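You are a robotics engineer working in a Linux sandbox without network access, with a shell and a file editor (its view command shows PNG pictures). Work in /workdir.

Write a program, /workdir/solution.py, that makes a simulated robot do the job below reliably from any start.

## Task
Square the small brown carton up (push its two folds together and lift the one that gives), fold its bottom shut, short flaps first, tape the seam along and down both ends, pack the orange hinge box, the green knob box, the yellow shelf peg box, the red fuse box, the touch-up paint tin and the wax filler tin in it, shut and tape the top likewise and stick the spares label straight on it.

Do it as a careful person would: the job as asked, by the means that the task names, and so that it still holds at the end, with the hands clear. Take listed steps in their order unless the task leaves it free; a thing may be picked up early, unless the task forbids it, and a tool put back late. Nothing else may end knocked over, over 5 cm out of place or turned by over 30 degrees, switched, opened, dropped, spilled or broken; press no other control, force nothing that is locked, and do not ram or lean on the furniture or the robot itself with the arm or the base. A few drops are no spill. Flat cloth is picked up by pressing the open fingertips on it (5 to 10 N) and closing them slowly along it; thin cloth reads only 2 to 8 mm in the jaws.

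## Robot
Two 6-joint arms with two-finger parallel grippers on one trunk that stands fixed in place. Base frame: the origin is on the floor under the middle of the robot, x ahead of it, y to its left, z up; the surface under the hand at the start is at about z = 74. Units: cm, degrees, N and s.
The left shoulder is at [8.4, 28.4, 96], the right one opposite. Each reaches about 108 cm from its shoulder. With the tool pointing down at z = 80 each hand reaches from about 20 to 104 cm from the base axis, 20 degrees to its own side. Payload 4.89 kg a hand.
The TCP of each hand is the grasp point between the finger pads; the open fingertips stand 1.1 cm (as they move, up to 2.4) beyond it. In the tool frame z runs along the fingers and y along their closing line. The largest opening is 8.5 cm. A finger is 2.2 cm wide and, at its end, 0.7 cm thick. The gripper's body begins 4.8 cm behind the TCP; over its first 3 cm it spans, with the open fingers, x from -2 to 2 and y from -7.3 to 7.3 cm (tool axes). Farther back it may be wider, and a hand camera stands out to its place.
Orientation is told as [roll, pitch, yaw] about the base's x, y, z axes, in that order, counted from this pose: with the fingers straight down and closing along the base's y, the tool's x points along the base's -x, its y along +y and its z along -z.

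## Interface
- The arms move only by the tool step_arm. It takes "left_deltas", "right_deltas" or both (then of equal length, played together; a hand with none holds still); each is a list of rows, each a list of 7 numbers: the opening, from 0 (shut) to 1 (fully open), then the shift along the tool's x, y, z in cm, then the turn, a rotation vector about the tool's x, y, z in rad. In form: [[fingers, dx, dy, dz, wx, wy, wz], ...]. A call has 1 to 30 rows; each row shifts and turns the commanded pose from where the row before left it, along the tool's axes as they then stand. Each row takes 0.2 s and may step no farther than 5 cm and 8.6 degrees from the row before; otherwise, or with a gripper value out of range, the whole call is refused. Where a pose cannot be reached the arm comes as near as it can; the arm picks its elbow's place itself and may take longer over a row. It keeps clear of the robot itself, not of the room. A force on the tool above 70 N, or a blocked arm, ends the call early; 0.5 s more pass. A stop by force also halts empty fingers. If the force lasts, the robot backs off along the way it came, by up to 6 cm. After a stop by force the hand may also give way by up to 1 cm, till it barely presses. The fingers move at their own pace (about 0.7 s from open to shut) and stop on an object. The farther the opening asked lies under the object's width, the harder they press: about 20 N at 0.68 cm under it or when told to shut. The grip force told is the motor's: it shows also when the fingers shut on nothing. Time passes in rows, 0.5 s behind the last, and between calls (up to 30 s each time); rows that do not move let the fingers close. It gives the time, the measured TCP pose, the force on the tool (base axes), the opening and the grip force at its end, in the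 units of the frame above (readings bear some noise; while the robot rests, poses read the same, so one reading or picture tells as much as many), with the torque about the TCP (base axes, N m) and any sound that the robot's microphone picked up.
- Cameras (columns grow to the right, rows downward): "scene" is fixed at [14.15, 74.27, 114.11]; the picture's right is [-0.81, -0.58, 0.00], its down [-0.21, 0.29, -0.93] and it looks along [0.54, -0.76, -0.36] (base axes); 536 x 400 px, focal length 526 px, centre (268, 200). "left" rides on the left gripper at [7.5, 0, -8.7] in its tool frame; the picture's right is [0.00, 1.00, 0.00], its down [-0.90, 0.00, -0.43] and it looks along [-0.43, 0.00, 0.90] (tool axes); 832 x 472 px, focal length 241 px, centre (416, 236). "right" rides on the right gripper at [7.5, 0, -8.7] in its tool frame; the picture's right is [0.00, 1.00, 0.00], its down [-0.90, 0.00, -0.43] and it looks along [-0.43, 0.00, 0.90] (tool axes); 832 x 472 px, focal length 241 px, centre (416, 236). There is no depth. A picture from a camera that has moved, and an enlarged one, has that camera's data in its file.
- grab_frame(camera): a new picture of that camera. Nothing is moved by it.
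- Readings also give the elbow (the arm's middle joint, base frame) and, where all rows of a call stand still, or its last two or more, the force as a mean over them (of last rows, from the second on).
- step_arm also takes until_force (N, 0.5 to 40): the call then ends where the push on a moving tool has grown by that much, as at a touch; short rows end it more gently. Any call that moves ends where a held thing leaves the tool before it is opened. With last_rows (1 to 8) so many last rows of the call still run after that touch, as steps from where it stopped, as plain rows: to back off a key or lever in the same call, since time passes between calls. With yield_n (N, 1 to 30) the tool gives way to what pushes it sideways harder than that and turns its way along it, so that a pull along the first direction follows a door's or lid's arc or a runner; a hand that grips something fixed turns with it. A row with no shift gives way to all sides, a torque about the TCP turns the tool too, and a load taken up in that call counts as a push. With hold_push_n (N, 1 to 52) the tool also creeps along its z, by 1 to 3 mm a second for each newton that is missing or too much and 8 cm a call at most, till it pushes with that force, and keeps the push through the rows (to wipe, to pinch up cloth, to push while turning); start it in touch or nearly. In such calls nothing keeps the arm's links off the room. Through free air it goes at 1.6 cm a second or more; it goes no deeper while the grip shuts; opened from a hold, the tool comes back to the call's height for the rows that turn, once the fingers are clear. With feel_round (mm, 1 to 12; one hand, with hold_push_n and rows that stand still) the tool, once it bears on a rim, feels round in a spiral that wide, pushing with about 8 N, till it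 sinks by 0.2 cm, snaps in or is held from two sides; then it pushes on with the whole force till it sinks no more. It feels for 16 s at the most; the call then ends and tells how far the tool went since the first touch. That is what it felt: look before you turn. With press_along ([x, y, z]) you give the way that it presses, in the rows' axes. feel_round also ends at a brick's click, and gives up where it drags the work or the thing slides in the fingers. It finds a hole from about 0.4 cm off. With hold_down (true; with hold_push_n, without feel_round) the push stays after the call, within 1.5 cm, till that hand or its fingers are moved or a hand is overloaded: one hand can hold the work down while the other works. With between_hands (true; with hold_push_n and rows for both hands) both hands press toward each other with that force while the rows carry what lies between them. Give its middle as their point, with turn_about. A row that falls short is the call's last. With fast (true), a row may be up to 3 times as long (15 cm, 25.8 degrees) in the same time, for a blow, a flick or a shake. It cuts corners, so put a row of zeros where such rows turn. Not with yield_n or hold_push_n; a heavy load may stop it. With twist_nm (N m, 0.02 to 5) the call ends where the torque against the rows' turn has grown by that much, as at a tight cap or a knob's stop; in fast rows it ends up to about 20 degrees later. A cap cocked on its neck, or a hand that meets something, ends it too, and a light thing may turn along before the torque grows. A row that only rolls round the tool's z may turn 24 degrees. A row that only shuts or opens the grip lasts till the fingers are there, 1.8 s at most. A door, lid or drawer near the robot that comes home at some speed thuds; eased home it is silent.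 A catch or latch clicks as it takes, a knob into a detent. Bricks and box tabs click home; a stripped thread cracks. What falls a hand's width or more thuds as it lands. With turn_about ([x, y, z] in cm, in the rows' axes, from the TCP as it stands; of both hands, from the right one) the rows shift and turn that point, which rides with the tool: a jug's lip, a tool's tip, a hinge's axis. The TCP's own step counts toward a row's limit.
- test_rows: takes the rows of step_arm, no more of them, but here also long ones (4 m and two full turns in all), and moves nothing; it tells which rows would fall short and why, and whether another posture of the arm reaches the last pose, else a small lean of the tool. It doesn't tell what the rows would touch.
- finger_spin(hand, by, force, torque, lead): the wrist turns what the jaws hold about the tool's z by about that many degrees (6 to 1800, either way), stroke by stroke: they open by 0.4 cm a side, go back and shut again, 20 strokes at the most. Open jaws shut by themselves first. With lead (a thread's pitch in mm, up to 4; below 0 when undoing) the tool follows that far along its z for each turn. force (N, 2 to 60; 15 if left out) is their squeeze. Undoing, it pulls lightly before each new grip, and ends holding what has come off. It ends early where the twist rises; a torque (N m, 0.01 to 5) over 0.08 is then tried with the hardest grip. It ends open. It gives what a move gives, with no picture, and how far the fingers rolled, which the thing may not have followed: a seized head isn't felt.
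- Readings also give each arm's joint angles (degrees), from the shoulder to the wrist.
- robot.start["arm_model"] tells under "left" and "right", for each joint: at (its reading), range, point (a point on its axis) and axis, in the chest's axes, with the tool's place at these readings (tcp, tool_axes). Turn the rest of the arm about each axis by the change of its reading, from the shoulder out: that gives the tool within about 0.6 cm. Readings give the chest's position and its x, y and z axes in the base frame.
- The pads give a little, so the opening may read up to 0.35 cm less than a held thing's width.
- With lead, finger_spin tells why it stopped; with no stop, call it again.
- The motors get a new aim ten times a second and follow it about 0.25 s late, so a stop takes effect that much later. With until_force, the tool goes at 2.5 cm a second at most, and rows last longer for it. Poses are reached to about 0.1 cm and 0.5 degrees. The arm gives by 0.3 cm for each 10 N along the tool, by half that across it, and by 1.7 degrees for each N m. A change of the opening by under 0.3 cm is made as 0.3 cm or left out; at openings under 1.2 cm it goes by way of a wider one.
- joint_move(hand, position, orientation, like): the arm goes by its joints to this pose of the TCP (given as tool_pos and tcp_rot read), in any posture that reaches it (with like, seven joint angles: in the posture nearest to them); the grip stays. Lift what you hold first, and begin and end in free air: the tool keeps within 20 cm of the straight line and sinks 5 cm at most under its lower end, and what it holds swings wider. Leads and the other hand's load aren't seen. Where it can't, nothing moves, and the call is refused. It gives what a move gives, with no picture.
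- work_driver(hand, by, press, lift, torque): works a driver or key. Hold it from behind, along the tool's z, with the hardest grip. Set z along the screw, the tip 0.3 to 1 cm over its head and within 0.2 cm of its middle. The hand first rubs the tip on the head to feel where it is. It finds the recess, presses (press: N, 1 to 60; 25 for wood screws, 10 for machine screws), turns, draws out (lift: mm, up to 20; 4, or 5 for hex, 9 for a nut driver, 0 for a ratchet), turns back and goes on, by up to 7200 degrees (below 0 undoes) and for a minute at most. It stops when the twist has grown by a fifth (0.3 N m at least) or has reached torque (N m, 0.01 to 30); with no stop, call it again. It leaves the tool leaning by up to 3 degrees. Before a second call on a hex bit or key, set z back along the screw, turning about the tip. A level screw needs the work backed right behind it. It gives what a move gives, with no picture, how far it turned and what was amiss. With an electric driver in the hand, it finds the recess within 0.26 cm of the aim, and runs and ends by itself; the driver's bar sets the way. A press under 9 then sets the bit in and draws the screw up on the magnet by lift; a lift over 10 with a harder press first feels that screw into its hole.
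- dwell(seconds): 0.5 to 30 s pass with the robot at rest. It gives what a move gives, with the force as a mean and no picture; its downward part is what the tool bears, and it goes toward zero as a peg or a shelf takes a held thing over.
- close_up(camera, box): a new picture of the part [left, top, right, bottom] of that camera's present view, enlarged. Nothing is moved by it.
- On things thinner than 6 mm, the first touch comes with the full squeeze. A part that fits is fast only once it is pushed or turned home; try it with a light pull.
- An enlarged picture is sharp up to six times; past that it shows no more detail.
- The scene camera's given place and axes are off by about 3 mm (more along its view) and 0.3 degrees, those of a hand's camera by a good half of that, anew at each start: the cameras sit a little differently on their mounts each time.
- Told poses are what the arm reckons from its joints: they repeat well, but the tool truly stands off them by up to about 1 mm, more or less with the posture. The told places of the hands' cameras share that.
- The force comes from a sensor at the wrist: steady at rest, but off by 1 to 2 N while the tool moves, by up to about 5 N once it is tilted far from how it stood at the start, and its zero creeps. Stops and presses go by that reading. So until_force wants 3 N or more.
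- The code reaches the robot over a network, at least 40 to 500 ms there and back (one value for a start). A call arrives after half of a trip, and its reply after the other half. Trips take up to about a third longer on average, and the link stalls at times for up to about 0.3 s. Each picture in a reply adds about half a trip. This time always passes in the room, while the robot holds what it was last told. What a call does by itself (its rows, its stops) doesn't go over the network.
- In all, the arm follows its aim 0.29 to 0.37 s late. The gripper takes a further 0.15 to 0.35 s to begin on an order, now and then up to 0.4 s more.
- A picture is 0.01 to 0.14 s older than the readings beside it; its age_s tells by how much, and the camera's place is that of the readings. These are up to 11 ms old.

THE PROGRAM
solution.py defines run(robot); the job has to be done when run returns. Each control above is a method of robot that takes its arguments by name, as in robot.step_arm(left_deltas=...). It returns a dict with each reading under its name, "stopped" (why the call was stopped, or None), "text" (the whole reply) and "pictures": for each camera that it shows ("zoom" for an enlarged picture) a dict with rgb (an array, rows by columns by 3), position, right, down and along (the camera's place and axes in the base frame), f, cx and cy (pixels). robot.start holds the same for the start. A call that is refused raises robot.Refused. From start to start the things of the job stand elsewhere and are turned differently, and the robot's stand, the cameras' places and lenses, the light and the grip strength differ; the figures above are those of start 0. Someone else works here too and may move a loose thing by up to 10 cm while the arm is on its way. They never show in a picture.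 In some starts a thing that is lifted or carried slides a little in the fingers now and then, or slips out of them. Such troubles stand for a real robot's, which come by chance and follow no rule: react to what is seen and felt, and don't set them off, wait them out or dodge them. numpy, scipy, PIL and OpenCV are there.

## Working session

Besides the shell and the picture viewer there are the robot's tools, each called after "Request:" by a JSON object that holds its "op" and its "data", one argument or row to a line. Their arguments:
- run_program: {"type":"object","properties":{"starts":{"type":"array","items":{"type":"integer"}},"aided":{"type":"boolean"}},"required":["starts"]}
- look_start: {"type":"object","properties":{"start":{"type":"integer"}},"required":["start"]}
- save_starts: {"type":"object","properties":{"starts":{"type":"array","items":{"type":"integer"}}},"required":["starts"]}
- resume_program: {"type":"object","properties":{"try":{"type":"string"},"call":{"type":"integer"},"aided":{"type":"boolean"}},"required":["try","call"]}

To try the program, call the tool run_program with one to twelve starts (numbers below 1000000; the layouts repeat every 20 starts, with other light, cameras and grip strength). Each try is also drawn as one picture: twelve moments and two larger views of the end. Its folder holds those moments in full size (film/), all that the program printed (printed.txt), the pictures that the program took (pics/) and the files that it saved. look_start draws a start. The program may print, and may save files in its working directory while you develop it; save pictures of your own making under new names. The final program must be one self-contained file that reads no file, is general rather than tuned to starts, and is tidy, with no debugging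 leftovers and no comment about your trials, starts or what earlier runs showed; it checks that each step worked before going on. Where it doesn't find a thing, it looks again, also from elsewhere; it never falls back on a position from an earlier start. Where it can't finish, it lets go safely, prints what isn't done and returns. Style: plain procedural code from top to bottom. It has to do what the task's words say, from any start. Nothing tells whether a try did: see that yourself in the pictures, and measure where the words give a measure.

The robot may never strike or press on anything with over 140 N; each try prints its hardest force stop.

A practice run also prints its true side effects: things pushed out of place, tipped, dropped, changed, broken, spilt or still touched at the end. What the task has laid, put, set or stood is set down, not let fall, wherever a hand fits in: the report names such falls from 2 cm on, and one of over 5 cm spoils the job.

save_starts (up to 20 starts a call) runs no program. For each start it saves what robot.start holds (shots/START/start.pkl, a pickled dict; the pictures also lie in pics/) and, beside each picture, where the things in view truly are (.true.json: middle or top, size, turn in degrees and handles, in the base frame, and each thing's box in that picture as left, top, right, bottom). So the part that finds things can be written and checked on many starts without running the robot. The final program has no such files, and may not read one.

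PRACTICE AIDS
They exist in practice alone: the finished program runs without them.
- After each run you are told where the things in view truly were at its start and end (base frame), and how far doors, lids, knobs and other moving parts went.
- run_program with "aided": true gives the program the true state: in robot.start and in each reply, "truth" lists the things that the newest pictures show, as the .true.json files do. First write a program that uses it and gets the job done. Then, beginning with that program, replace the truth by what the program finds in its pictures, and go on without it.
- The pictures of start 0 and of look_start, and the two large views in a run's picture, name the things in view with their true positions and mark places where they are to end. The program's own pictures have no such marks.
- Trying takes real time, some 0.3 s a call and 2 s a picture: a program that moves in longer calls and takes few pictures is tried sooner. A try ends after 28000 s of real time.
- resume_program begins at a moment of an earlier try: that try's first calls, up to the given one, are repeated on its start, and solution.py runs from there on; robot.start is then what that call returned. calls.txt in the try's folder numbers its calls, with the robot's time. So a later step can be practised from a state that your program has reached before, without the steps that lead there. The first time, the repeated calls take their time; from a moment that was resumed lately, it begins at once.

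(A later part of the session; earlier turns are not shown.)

```bash
cd /workdir && ls && diff -r src src_072
```

```text
col.py
d1.py
dbg.py
dev.py
e1.py
e10.py
e11.py
e12.py
e13.py
e14.py
e2.py
e3.py
e4.py
e5.py
e6.py
e7.py
e8.py
e9.py
ed.py
ends.py
exp_drop.py
final_060.py
final_064.py
final_069.py
fishdata.py
glib.py
hooks.py
kin.py
last.sh
logs.sh
mk.py
mk.sh
mkstate.py
mont.py
off.py
p1.py
piclist.py
pics
plan_test.py
reach.py
reach2.py
rect.py
runs
shots
solution.py
sq.py
src
src_060
src_062
src_064
src_069
src_072
start0
sumlog.sh
summ.py
t1.py
t2.py
t3.py
t4.py
t5.py
t6.py
tmp_exp.py
tmp_exp_drop.py
tops.py
truth.py
v
vd.py
vt.py
xlib.py
diff -r src/b_see.py src_072/b_see.py
194,195c194
< def item_corners(name, face=0):
<     """An item that lies flat (face 0), or stands on its side (1) or on its end (2)."""
---
> def item_corners(name):
197,199c196,198
<     corners = drum(0, 0, size[0] / 2, (0, size[2])) if is_round else block(*[(0, length) for length in size])
<     corners = corners[:, ((0, 1, 2), (0, 2, 1), (1, 2, 0))[int(face)]]
<     return corners - corners.min(0) - np.ptp(corners, axis=0) * (0.5, 0.5, 0)
---
>     if is_round:
>         return drum(0, 0, size[0] / 2, (0, size[2]))
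>     return block((-size[0] / 2, size[0] / 2), (-size[1] / 2, size[1] / 2), (0, size[2]))
218c217
<     """The place of an item and the face it stands on, or None; `where` is a plan of the cells that it may lie in."""
---
>     """The place of an item, or None; `where` is a plan of the cells that it may lie in."""
222c221
<         return np.r_[place, 0]
---
>         return place
231,240c230,235
<     faces = [0] + [face for face in (1, 2) if name in S["lost"] and size[2 - face] - size[3 - face] > 0.5]
<     found = []
<     for face in faces:
<         corners, turns = item_corners(name, face), face > 0 or not is_round
<         score, place = match(picture, solid, corners, range(0, 180, 10) if turns else [0], spot, around(spot, 4))
<         fitted, share = fit([(picture, solid, corners)], place, (0.8, 0.6, 0.5), turns)
<         S.setdefault("dbg", []).append((face, round(float(score), 2), round(float(share), 2)))
<         if score > 0.4 and (share > 0.45 or not exact):
<             found.append((score + share - 0.1 * (face > 0), np.r_[fitted if share > 0.45 else place, face]))
<     return max(found, key=lambda way: way[0])[1] if found else None
---
>     corners = item_corners(name)
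>     score, place = match(picture, solid, corners, [0] if is_round else range(0, 180, 10), spot, around(spot, 4))
>     if score < 0.4:
>         return None
>     fitted, share = fit([(picture, solid, corners)], place, (0.8, 0.6, 0.5), not is_round)
>     return fitted if share > 0.45 else None if exact else place
```

```bash
cd /workdir && cat src/a_core.py
```

```text
"""Set up a flat carton, close and tape its bottom, pack it, close and tape its top and label it.

Lengths are in cm, angles in degrees. A pose is (position, 3x3 orientation) in the base frame.
A place is (x, y, heading). In the carton's own frame, y runs along the seam and x across it.
"""
import itertools

import cv2
import numpy as np
from scipy.spatial.transform import Rotation

X, Y, Z = np.eye(3)
DOWN = np.diag([-1.0, 1.0, -1.0])      # fingers down, closing along y, camera toward the robot
HANDS = ("left", "right")
SIDE = {"left": 1, "right": -1}
TABLE = 74.0
SHOULDER = {hand: np.array([8, 41.6 * side, 95.5]) for hand, side in SIDE.items()}
REACH = 87.5                           # from the shoulder to the wrist
WRIST = 24.4                           # from the wrist to the TCP

S = {}                                 # the robot, its last reply, the commanded poses, what was found


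class Failed(Exception):
    """A step that could not be made to work."""


# ---------------------------------------------------------------- geometry

def vec(*a):
    return np.array(a, float)


def unit(v):
    return np.asarray(v, float) / np.linalg.norm(v)


def rot(axis, angle):
    return Rotation.from_rotvec(unit(axis) * np.radians(angle)).as_matrix()


def sin(angle):
    return np.sin(np.radians(angle))


def cos(angle):
    return np.cos(np.radians(angle))


def wrap(angle, period=360):
    return (angle + period / 2) % period - period / 2


def world(place, points):
    """Points given in the frame of a place on the table (z above the table), in the base frame."""
    return np.asarray(points, float) @ rot(Z, place[2]).T + vec(place[0], place[1], TABLE)


def block(xs, ys, zs):
    return np.array([(x, y, z) for x in xs for y in ys for z in zs], float)


def drum(x, y, radius, zs):
    return np.array([(x + radius * cos(a), y + radius * sin(a), z) for a in range(0, 360, 12) for z in zs])


def leaning(out, lean, up=Z):
    """Fingers along -up, the hand leaning toward `out`, the camera on that side."""
    z = -(up * cos(lean) + out * sin(lean))
    x = unit(out - z * (z @ out))
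    return np.column_stack([x, np.cross(z, x), z])


def moved(pose, shift):
    return pose[0] + shift, pose[1]


def between(a, b, n):
    turn = Rotation.from_matrix(a[1].T @ b[1]).as_rotvec()
    return [(a[0] + (b[0] - a[0]) * k / n, a[1] @ Rotation.from_rotvec(turn * k / n).as_matrix())
            for k in range(1, n + 1)]


def steps(a, b, length, angle):
    turn = np.degrees(Rotation.from_matrix(a[1].T @ b[1]).magnitude())
    return max(1, int(np.ceil(max(np.linalg.norm(b[0] - a[0]) / length, turn / angle) - 1e-6)))


def hand_outline(pose, opening):
    """Points on the gripper."""
    y = opening / 2
    fingers = [block((-1.1, 0, 1.1), (-y - 0.7, y + 0.7), (2,)), block((-1.1, 1.1), (-y - 1.3, y + 1.3), (-1,))]
    body = [block((-1.9, 1.9), np.linspace(-7.2, 7.2, 7), (-5.5, -9)), drum(0, 0, 5.5, (-17,))]
    camera = [block((5.6, 9.4), (-2.2, 0, 2.2), (-7.3, -10.5)), block((-6.6,), (-2, 0, 2), (-8, -13))]
    return pose[0] + np.vstack(fingers + body + camera) @ pose[1].T


def box_gap(place, sizes, points):
    """How near these points come to a box on the table, given by its half length, half width and height."""
    outside = np.abs((points - world(place, (0, 0, 0))) @ rot(Z, place[2])) - sizes
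    return (np.linalg.norm(np.maximum(outside, 0), axis=1) + np.minimum(outside.max(1), 0)).min()


def wrist_offset(hand, pose):
    return pose[0] - WRIST * pose[1][:, 2] - SHOULDER[hand]


def leaned_in(hand, pose):
    """The pose, leaned toward the shoulder as far as the arm's reach needs it."""
    offset = wrist_offset(hand, pose)
    axis = np.cross(pose[1][:, 2], unit(offset))
    return pose[0], rot(axis, np.degrees(max(np.linalg.norm(offset) - REACH, 0) / WRIST / np.linalg.norm(axis))) @ pose[1]


def drawn_in(hand, pose):
    """The pose, shifted toward the shoulder as far as the arm's reach needs it."""
    offset = wrist_offset(hand, pose)
    most = np.sqrt(REACH ** 2 - offset[2] ** 2)
    return moved(pose, np.r_[offset[:2], 0] * min(most / np.hypot(*offset[:2]) - 1, 0))


# ---------------------------------------------------------------- motion

def measured(hand):
    reply = S["reply"]
    turn = Rotation.from_euler("xyz", reply[hand + "_tcp_rot"], degrees=True).as_matrix()
    return np.array(reply[hand + "_tool_pos"], float), turn @ DOWN


def width(hand):
    return S["reply"][hand + "_width"]


def grip_force(hand):
    return S["reply"][hand + "_gripper_force"]


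def tare(*hands):
    for hand in hands:
        S["zero", hand] = np.array(S["reply"][hand + "_force"], float)


def force(hand):
    return np.array(S["reply"][hand + "_force"], float) - S["zero", hand]


def begin(robot):
    S.clear()
    S.update(robot=robot, reply=robot.start, items={}, packed=set(), lost={})
    for hand in HANDS:
        S[hand] = measured(hand)
        S["opening", hand], S["load", hand] = min(8.5, width(hand)), None
    tare(*HANDS)


def play(left=None, right=None, **options):
    """Take the hands through lists of poses, together. Tells why the robot stopped, if it did."""
    paths = {hand: list(path) for hand, path in zip(HANDS, (left, right)) if path is not None}
    fine = {hand: [] for hand in paths}
    for i in range(max(map(len, paths.values()))):
        legs = {hand: (fine[hand][-1] if i else S[hand], path[min(i, len(path) - 1)]) for hand, path in paths.items()}
        n = max(steps(a, b, 4.8, 8.4) for a, b in legs.values())
        for hand, (a, b) in legs.items():
            fine[hand] += between(a, b, n)
    for first in range(0, len(fine[hand]), 30):
        rows = {}
        for hand, path in fine.items():
            rows[hand + "_deltas"] = []
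            for p, R in path[first:first + 30]:
                p0, R0 = S[hand]
                row = np.r_[S["opening", hand] / 8.5, R0.T @ (p - p0), Rotation.from_matrix(R0.T @ R).as_rotvec()]
                rows[hand + "_deltas"].append(row.tolist())
                S[hand] = p, R
        S["reply"] = S["robot"].step_arm(**rows, **options)
        for hand in HANDS:
            if S["load", hand] and (width(hand) < S["load", hand]["least"] or grip_force(hand) < 2.5):
                name, S["load", hand] = S["load", hand]["name"], None
                S["lost"][name] = measured(hand)[0]
                raise Failed(f"the {name} slipped out of the fingers")
        if S["reply"]["stopped"]:
            for hand in HANDS:
                S[hand] = measured(hand)
            return S["reply"]["stopped"]
    return None


def go(left=None, right=None, speed=4.0, turn=8.0, **options):
    """Straight moves to poses, at so many cm and degrees a row."""
    goals = {hand: pose for hand, pose in zip(HANDS, (left, right)) if pose is not None}
    n = max(steps(S[hand], pose, speed, turn) for hand, pose in goals.items())
    return play(**{hand: between(S[hand], pose, n) for hand, pose in goals.items()}, **options)


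def travel(left=None, right=None, slack=0.8, **options):
    """Straight moves that have to arrive. What the hands miss by is made good by their next move."""
    goals = {hand: pose for hand, pose in zip(HANDS, (left, right)) if pose is not None}
    for attempt in range(3):
        stop = go(**goals, **options)
        for hand in goals:
            if steps(S[hand], measured(hand), 0.25, 0.7) > 1:
                S[hand] = measured(hand)
        if not stop and all(np.linalg.norm(S[hand][0] - pose[0]) < slack for hand, pose in goals.items()):
            return
        if stop and "left the tool" not in stop:
            break
    raise Failed(f"a hand did not get to its place ({stop or 'out of reach'})")


def set_opening(**openings):
    """The openings, in cm, that the next rows ask for."""
    for hand, opening in openings.items():
        S["opening", hand] = float(np.clip(opening, 0, 8.5))


def grip(hand, opening):
    S["load", hand] = None
    set_opening(**{hand: opening})
    play(**{hand: [S[hand]]})


def grasp(hand, name, least, most, openings=(0,)):
    """Closes on a thing of about that width, through these openings, until it is held firmly.

    From then on, every move checks that it is still there."""
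    before = S["opening", hand]
    for opening in openings:
        grip(hand, opening)
        if grip_force(hand) > 8:
            break
    if least < width(hand) < most and grip_force(hand) > 6:
        S["load", hand] = dict(name=name, least=least - 0.3)
        return True
    grip(hand, before)
    return False


def wrist_roll(hand, pose):
    """About how far the last joint is turned from its middle, where the camera faces the robot."""
    offset = wrist_offset(hand, pose)
    arm = np.degrees(np.arctan2(offset[1], offset[0]) + SIDE[hand] * np.arcsin(13.3 / np.hypot(*offset[:2])))
    return wrap(np.degrees(np.arctan2(pose[1][1, 1], pose[1][0, 1])) - 90 - arm)


def swivel(hand, goal):
    """A move in which the hand turns about the vertical the way that its last joint allows."""
    first, last = wrist_roll(hand, S[hand]), wrist_roll(hand, goal)
    if abs(last - first) > 110:
        half = (last - first) / 2
        middle = between((S[hand][0], rot(Z, half) @ S[hand][1]), (goal[0], rot(Z, -half) @ goal[1]), 2)[0]
        travel(**{hand: drawn_in(hand, middle)}, slack=4)
    travel(**{hand: goal}, slack=4)


def raise_hands(z, hands=HANDS):
    goals = {hand: leaned_in(hand, moved(S[hand], Z * (z - S[hand][0][2]))) for hand in hands if S[hand][0][2] < z - 0.1}
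    if goals:
        travel(**goals, slack=4)
```

```bash
cd /workdir && cat src/b_see.py
```

```text
# ---------------------------------------------------------------- pictures

CAMERA = vec(7.5, 0, -8.7)             # in the tool frame
CAMERA_AXES = np.column_stack([vec(0, 1, 0), vec(-0.9024, 0, -0.431), vec(-0.431, 0, 0.9024)])
FINGER_ROW = 268                       # below this row the fingers come into the picture

# Colours as ranges of hue (degrees) and saturation in the plane of log(red / green), log(blue / green).
TABLE_COLOUR = vec(-0.15, 0.11)
CARD = (-75, -44, 0.2, 0.55)
TAPE = (-70, -44, 0.55, 0.95)
BLUE = (120, 160, 0.36, 2)

# Things to pack: length, width and height, whether round, and colour.
ITEMS = {
    "orange hinge box": ((8.5, 5.0, 3.6), False, (-66, -38, 0.72, 3)),
    "green knob box": ((7.0, 3.6, 3.6), False, (-160, -120, 0.35, 3)),
    "yellow shelf peg box": ((5.5, 4.0, 2.6), False, (-95, -70, 0.6, 3)),
    "red fuse box": ((5.0, 3.0, 2.8), False, (-22, 12, 0.4, 3)),
    "touch-up paint tin": ((4.6, 4.6, 4.0), True, (115, 165, 0.28, 2)),
    "wax filler tin": ((5.0, 5.0, 2.4), True, (-52, -25, 0.3, 0.75)),
}


def project(picture, points):
    d = np.asarray(points, float) - picture["position"]
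    depth = np.maximum(d @ picture["along"], 1e-3)
    return np.stack([picture["cx"] + picture["f"] * (d @ picture["right"]) / depth,
                     picture["cy"] + picture["f"] * (d @ picture["down"]) / depth], -1)


def sample(image, pixels):
    pixels = np.clip(pixels - 0.5, -1e4, 1e4).astype(np.float32)
    return cv2.remap(image, pixels[..., 0], pixels[..., 1], cv2.INTER_LINEAR, borderValue=0)


def develop(picture, hand, opening):
    """Adds the colours relative to the table, and which pixels the gripper leaves free."""
    light = np.log(cv2.GaussianBlur(picture["rgb"].astype(np.float32), (0, 0), 0.8) + 4)
    colour = np.dstack([light[..., 0] - light[..., 1], light[..., 2] - light[..., 1], light[..., 1]])
    rows, columns = np.indices(colour.shape[:2])
    across, down = (columns - picture["cx"]) / picture["f"], (rows - picture["cy"]) / picture["f"]
    picture["free"] = ((down < (FINGER_ROW - 236) / 241) | (down < 0.58) & (np.abs(across) < 0.041 * opening - 0.03))
    if ("table colour", hand) not in S:
        pixels = project(picture, block(np.arange(62, 92), np.arange(-45, 55), (TABLE,)))[None]
        seen = sample(colour, pixels)[sample(picture["free"].astype(np.float32), pixels) > 0.99]
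        blueness = seen[:, 1] - seen[:, 0]
        S["table colour", hand] = np.median(seen[np.abs(blueness - np.percentile(blueness, 72)) < 0.08], 0)
    red, blue, picture["light"] = np.moveaxis(colour - S["table colour", hand], -1, 0)
    picture["off table"] = np.hypot(red, blue)
    red, blue = red + TABLE_COLOUR[0], blue + TABLE_COLOUR[1]
    picture["hue"], picture["saturation"] = np.degrees(np.arctan2(blue, red)), np.hypot(red, blue)
    return picture


def photo(hand, points=None):
    """A picture from a hand; with points, enlarged to the part that shows them."""
    box = None
    if points is not None:
        p, R = measured(hand)
        right, down, along = (R @ CAMERA_AXES).T
        view = dict(position=p + R @ CAMERA, right=right, down=down, along=along, f=241.3, cx=416, cy=236)
        pixels = project(view, points)
        low, high = np.maximum(pixels.min(0), 0), np.minimum(pixels.max(0), (832, 472))
        if (high - low).min() > 20:
            box = [int(v) for v in (*low, *high)]
    if box:
        picture = S["robot"].close_up(camera=hand, box=box)["pictures"]["zoom"]
    else:
        picture = S["robot"].grab_frame(camera=hand)["pictures"][hand]
    return develop(dict(picture), hand, width(hand))


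def ramp(values, low, high):
    return np.clip((values - low) / (high - low), 0, 1).astype(np.float32)


def like(picture, colour):
    """1 where the picture has that colour, else 0."""
    hue, saturation = picture["hue"], picture["saturation"]
    return (ramp(hue - colour[0], -3, 3) * ramp(colour[1] - hue, -3, 3)
            * ramp(saturation / colour[2], 0.85, 1.15) * ramp(saturation / colour[3], 1.1, 0.9))


def white(picture):
    return ramp(picture["saturation"], 0.2, 0.12) * ramp(picture["light"], 0.05, 0.35)


def not_table(picture):
    return np.maximum(ramp(picture["off table"], 0.06, 0.17), ramp(picture["light"], -0.55, -0.85))


GRID = 0.25                            # cell of the plans of the table
PLAN_X, PLAN_Y = np.arange(35, 118, GRID), np.arange(-72, 78, GRID)


def plan(picture, image, height):
    """An image drawn on a level plane that high above the table; rows are x, columns y."""
    x, y = np.meshgrid(PLAN_X, PLAN_Y, indexing="ij")
    pixels = project(picture, np.dstack([x, y, np.full_like(x, TABLE + height)]))
    return sample(image * picture["free"].astype(np.float32), pixels)


def cells(points):
    """Base-frame points as (column, row) of a plan."""
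    points = np.asarray(points)
    return np.stack([points[..., 1] - PLAN_Y[0], points[..., 0] - PLAN_X[0]], -1) / GRID


def on_plan(layer, points):
    return sample(layer.astype(np.float32), cells(points)[None] + 0.5)[0]


def mean_near(layer, radius):
    """The mean of a plan over a disc around each cell."""
    n = 2 * int(radius / GRID) + 1
    disc = cv2.getStructuringElement(cv2.MORPH_ELLIPSE, (n, n)).astype(np.float32)
    return cv2.filter2D(layer, -1, disc / disc.sum(), borderType=cv2.BORDER_CONSTANT)


def peak(layer):
    i, j = np.unravel_index(layer.argmax(), layer.shape)
    return layer[i, j], vec(PLAN_X[i], PLAN_Y[j])


def around(point, radius):
    """A plan of the cells within that radius of a point."""
    return (np.hypot(PLAN_X[:, None] - point[0], PLAN_Y - point[1]) <= radius).astype(np.float32)


def match(picture, image, corners, headings, guess, where):
    """Where the silhouette of a convex thing best fills an image with nothing around it: (score, place)."""
    height, eye = corners[:, 2].mean(), picture["position"]
    layer = plan(picture, image, height)
    best = (-np.inf, None)
    for heading in headings:
        points = world((*guess[:2], heading), corners)
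        shadow = (eye + (points - eye) * ((eye[2] - TABLE - height) / (eye[2] - points[:, 2:])))[:, :2] - guess[:2]
        n = int(np.abs(shadow).max() / GRID) + 5
        inside = np.zeros((2 * n + 1, 2 * n + 1), np.float32)
        cv2.fillConvexPoly(inside, cv2.convexHull(np.int32(np.round(shadow[:, ::-1] / GRID + n))), 1)
        rim = cv2.dilate(inside, cv2.getStructuringElement(cv2.MORPH_ELLIPSE, (9, 9))) - inside
        score, spot = peak(cv2.filter2D(layer, -1, inside / inside.sum() - 0.7 * rim / rim.sum()) * where)
        if score > best[0]:
            best = (score, np.r_[spot, heading])
    return best


def fit(parts, place, reaches=(1.5, 0.8, 0.5, 0.4), turns=True):
    """Moves a place until the outlines of convex parts, (picture, image, corners), lie on the images' edges.

    Returns the place and the share of the visible outline that has an edge under it."""
    place, share = np.array(place, float), 0.0
    for reach in reaches:
        slopes, misses, weights = [], [], []
        for picture, image, corners in parts:
            points = world(place, corners)
            pixels = project(picture, points)
            scale = picture["f"] / np.linalg.norm(points.mean(0) - picture["position"])
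            hull = cv2.convexHull(pixels.astype(np.float32), returnPoints=False)[:, 0]
            spots, normals = [], []
            for i, j in zip(hull, np.roll(hull, -1)):
                n = int(np.linalg.norm(pixels[j] - pixels[i]) / (0.3 * scale) + 0.5)
                if n:
                    along = unit(pixels[j] - pixels[i])
                    spots += [points[i] + (points[j] - points[i]) * (k + 0.5) / n for k in range(n)]
                    normals += [(along[1], -along[0])] * n
            spots, normals = np.array(spots), np.array(normals)
            at = project(picture, spots)
            offsets = np.arange(-reach - 0.3, reach + 0.31, 0.03)
            probes = at[:, None] + normals[:, None] * offsets[None, :, None] * scale
            seen = sample(picture["free"].astype(np.float32), probes).min(1) > 0.99
            sums = np.cumsum(sample(image, probes), 1)
            drop = (2 * sums[:, 10:-10] - sums[:, :-20] - sums[:, 20:]) / 10
            best = (drop * (1 - 0.25 * (offsets[10:-10] / reach) ** 2)).argmax(1)
            motions = (X, Y, np.cross(Z, spots - vec(place[0], place[1], 0)) * np.radians(1) * turns)
            slope = [((project(picture, spots + 0.01 * m) - at) * normals).sum(1) * 100 / scale for m in motions]
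            slopes.append(np.transpose(slope + [np.ones(len(at))])[seen])
            misses.append(offsets[10:-10][best][seen] + 0.015)
            weights.append(ramp(drop[np.arange(len(best)), best], 0.15, 0.45)[seen])
        slopes, misses, weights = map(np.concatenate, (slopes, misses, weights))
        if weights.sum() < 8:
            return place, 0.0
        change = np.zeros(4)              # x, y, heading, and how far blur swells the outline
        for spread in (reach, reach / 2, reach / 4, reach / 4):
            w = weights / (1 + ((misses - slopes @ change) / spread) ** 2) ** 2
            normal = slopes.T @ (slopes * w[:, None]) + np.diag([0.3, 0.3, 0.002, 0.15 * w.sum()])
            change = np.linalg.solve(normal, slopes.T @ (w * misses))
        place += change[:3]
        share = (weights * (np.abs(misses - slopes @ change) < 0.25)).mean()
    return place, share


def item_corners(name, face=0):
    """An item that lies flat (face 0), or stands on its side (1) or on its end (2)."""
    size, is_round, _ = ITEMS[name]
    corners = drum(0, 0, size[0] / 2, (0, size[2])) if is_round else block(*[(0, length) for length in size])
    corners = corners[:, ((0, 1, 2), (0, 2, 1), (1, 2, 0))[int(face)]]
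    return corners - corners.min(0) - np.ptp(corners, axis=0) * (0.5, 0.5, 0)


def see_tin_bottom(picture, size, where):
    """The place of a tin that lies upside down, a disc of even grey, or None."""
    grey = ramp(picture["saturation"], 0.14, 0.1) * ramp(np.abs(picture["light"] - 0.05), 0.5, 0.4)
    bare, light = plan(picture, grey, size[2]), plan(picture, picture["light"], size[2])
    even = mean_near(light ** 2, 1.6) - mean_near(light, 1.6) ** 2 < 0.05 ** 2
    discs = (mean_near(bare, 2) - 1.5 * mean_near(bare, 4.5)) * even * where
    for attempt in range(3):
        amount, spot = peak(discs)
        place, share = fit([(picture, grey, drum(0, 0, size[0] / 2, size[2:]))], np.r_[spot, 0], (0.8, 0.6, 0.5), False)
        if amount > 0.25 and share > 0.6:
            return place
        discs *= 1 - around(spot, 4)
    return None


def see_item(picture, name, where=1.0, exact=False):
    """The place of an item and the face it stands on, or None; `where` is a plan of the cells that it may lie in."""
    size, is_round, colour = ITEMS[name]
    place = see_tin_bottom(picture, size, where) if is_round and name in S["lost"] else None
    if place is not None:
        return np.r_[place, 0]
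    solid = not_table(picture)
    if is_round:
        solid = np.maximum(solid, ramp(picture["light"], -0.35, -0.6))
    own = like(picture, colour) * (ramp(picture["light"], -0.2, -0.45) if is_round else 1)
    alone = ramp(mean_near(plan(picture, 1 - solid, size[2] / 2), 7), 0.15, 0.3)
    amount, spot = peak(mean_near(plan(picture, own, size[2]), 2) * alone * where)
    if amount < 0.08:
        return None
    faces = [0] + [face for face in (1, 2) if name in S["lost"] and size[2 - face] - size[3 - face] > 0.5]
    found = []
    for face in faces:
        corners, turns = item_corners(name, face), face > 0 or not is_round
        score, place = match(picture, solid, corners, range(0, 180, 10) if turns else [0], spot, around(spot, 4))
        fitted, share = fit([(picture, solid, corners)], place, (0.8, 0.6, 0.5), turns)
        S.setdefault("dbg", []).append((face, round(float(score), 2), round(float(share), 2)))
        if score > 0.4 and (share > 0.45 or not exact):
            found.append((score + share - 0.1 * (face > 0), np.r_[fitted if share > 0.45 else place, face]))
    return max(found, key=lambda way: way[0])[1] if found else None


# The flat carton about its middle: its folds lie at y = +-17.75, its flaps' ends at x = +-12.45.
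FLAT = np.vstack([block((-12.45, 12.45), (17.6,), (0, 0.7)), block((-12.45, 12.45), (-17.4,), (0, 1.1)),
                  block((-5, 5), (17.75, -17.75), (0.35, 0.8))])


def see_flat(pictures):
    cards = [like(picture, CARD) for picture in pictures]
    score, place = max((match(picture, card, FLAT, range(-60, 61, 4), picture["position"], 1.0)
                        for picture, card in zip(pictures, cards)), key=lambda found: found[0])
    place, share = fit([(picture, card, FLAT) for picture, card in zip(pictures, cards)], place)
    return place if score > 0.45 and share > 0.25 and score + share > 1.05 else None


# The squared carton: half its outer width and length, and the length of a flap.
WIDE, LONG, FLAP = 7.6, 10.85, 7.4
WALL = 10.1
CARDBOARD = 0.35


def standing(long=90, short=90):
    """The carton on end, its upper long and short flaps folded in by these angles."""
    hinge = S["middle"] + WALL / 2
    x, y = WIDE - CARDBOARD - FLAP * sin(long) + CARDBOARD * cos(long), LONG - FLAP * sin(short)
    return np.vstack([block((-WIDE, WIDE), (-10.4, 10.4), (0.1, hinge)),
                      block((-7.1, 7.1), (-LONG, LONG), (0.4, hinge - 0.2)),
                      block((-x, x), (-10.2, 10.2), (hinge + FLAP * cos(long) + CARDBOARD * sin(long),)),
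                      block((-6.9, 6.9), (-y, y), (hinge - CARDBOARD + FLAP * cos(short),))])


def lying(far, skew=0.0):
    """The carton on its side, open flaps toward the robot, its top that far to the right of its foot."""
    ends = (-WALL / 2 - FLAP, far)
    corners = np.vstack([block(ends, (-10.3, 10.3), (-WIDE, WIDE)), block(ends, (-LONG, LONG), (-7, 7))])
    return corners + np.outer(corners[:, 2], vec(0, -skew / 2 / WIDE, 0)) + Z * WIDE


def see_carton(pictures, shapes, guess):
    """The place of the carton, in one of these shapes, or None."""
    cards = [like(picture, CARD[:3] + TAPE[3:]) for picture in pictures]

    def fits(place):
        return [fit([(p, card, shape) for p, card in zip(pictures, cards)], place, (2.0, 1.0, 0.5, 0.4)) for shape in shapes]

    place, share = max(fits(guess), key=lambda found: found[1])
    if share < 0.65:
        seeds = [match(p, card, shapes[0], guess[2] + np.arange(-45, 46, 9), guess, around(guess, 16))[1]
                 for p, card in zip(pictures, cards)]
        place, share = max([(place, share)] + [found for seed in seeds for found in fits(seed)], key=lambda found: found[1])
    return place if share > 0.45 else None


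# The gun about the middle of its handle, its nose along x.
GUN_ROLL = vec(13.2, 2.6, 0)
GUN_HANDLE = block((-6, 6), (-1, 1), (1.4, 4.4))


def see_gun(picture):
    """The gun's place and how it lies: "hub up", "covered" (its handle is) or "fallen over". Both may be None."""
    roll, blue = like(picture, TAPE), like(picture, BLUE)
    rolls, handles = plan(picture, roll, 5.4), plan(picture, blue, 3.5)
    bodies = mean_near(plan(picture, not_table(picture), 4), 1)

    def share(layer, place, points):
        return on_plan(layer, world(place, points)).mean()

    handle, nose = block(np.arange(-5, 6), (-0.4, 0.4), (0,)), block((20, 22, 23.5), (-2.5,), (0,))
    amount, hub = peak(mean_near(plan(picture, blue, 5.4), 3) * ramp(mean_near(rolls, 5.5), 0.1, 0.45))
    if amount > 0.55:
        places = [np.r_[hub - (rot(Z, a) @ GUN_ROLL)[:2], a] for a in range(-180, 180, 2)]
        place = max(places, key=lambda p: share(handles, p, handle) + 0.5 * share(bodies, p, nose))
        if share(handles, place, handle) < 0.7:
            return place, "covered"
        parts = [(picture, like(picture, TAPE[:2] + (0.25, 2)), drum(*GUN_ROLL[:2], 5.5, (0.4, 5.4))),
                 (picture, blue, GUN_HANDLE)]
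        return fit(parts, place, (1.2, 0.6, 0.4, 0.4))[0], "hub up"
    score, place = match(picture, blue, GUN_HANDLE, range(0, 180, 6), picture["position"], mean_near(rolls, 18) > 0.005)
    place, outline = fit([(picture, blue, GUN_HANDLE)], place, (0.8, 0.5))
    if score < 0.55 or outline < 0.5:
        return None, None
    ahead, weights = block((8, 10, 13), (0,), (0,)), bodies + 4 * mean_near(rolls, 6)
    places = [np.r_[place[:2], wrap(place[2] + a)] for a in (0, 180)]
    return max(places, key=lambda p: share(weights, p, ahead)), "fallen over"


# The label about its middle, its free end toward -x. Its far end bears a dark band.
LABEL = (10.5, 7.0)
LABEL_BAND = 2.1
DISPENSER = 7.5


def label_paper(height):
    return block((-LABEL[0] / 2, LABEL[0] / 2 - LABEL_BAND), (-LABEL[1] / 2, LABEL[1] / 2), (height,))


def see_label(picture, height=DISPENSER, headings=range(-70, 71, 7), where=1.0):
    paper, bright = label_paper(height), white(picture)
    score, place = match(picture, bright, paper, headings, picture["position"], where)
    if score < 0.55:
        return None
    place, share = fit([(picture, bright, paper)], place, (0.8, 0.5, 0.4))
    return place if share > 0.6 else None
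```

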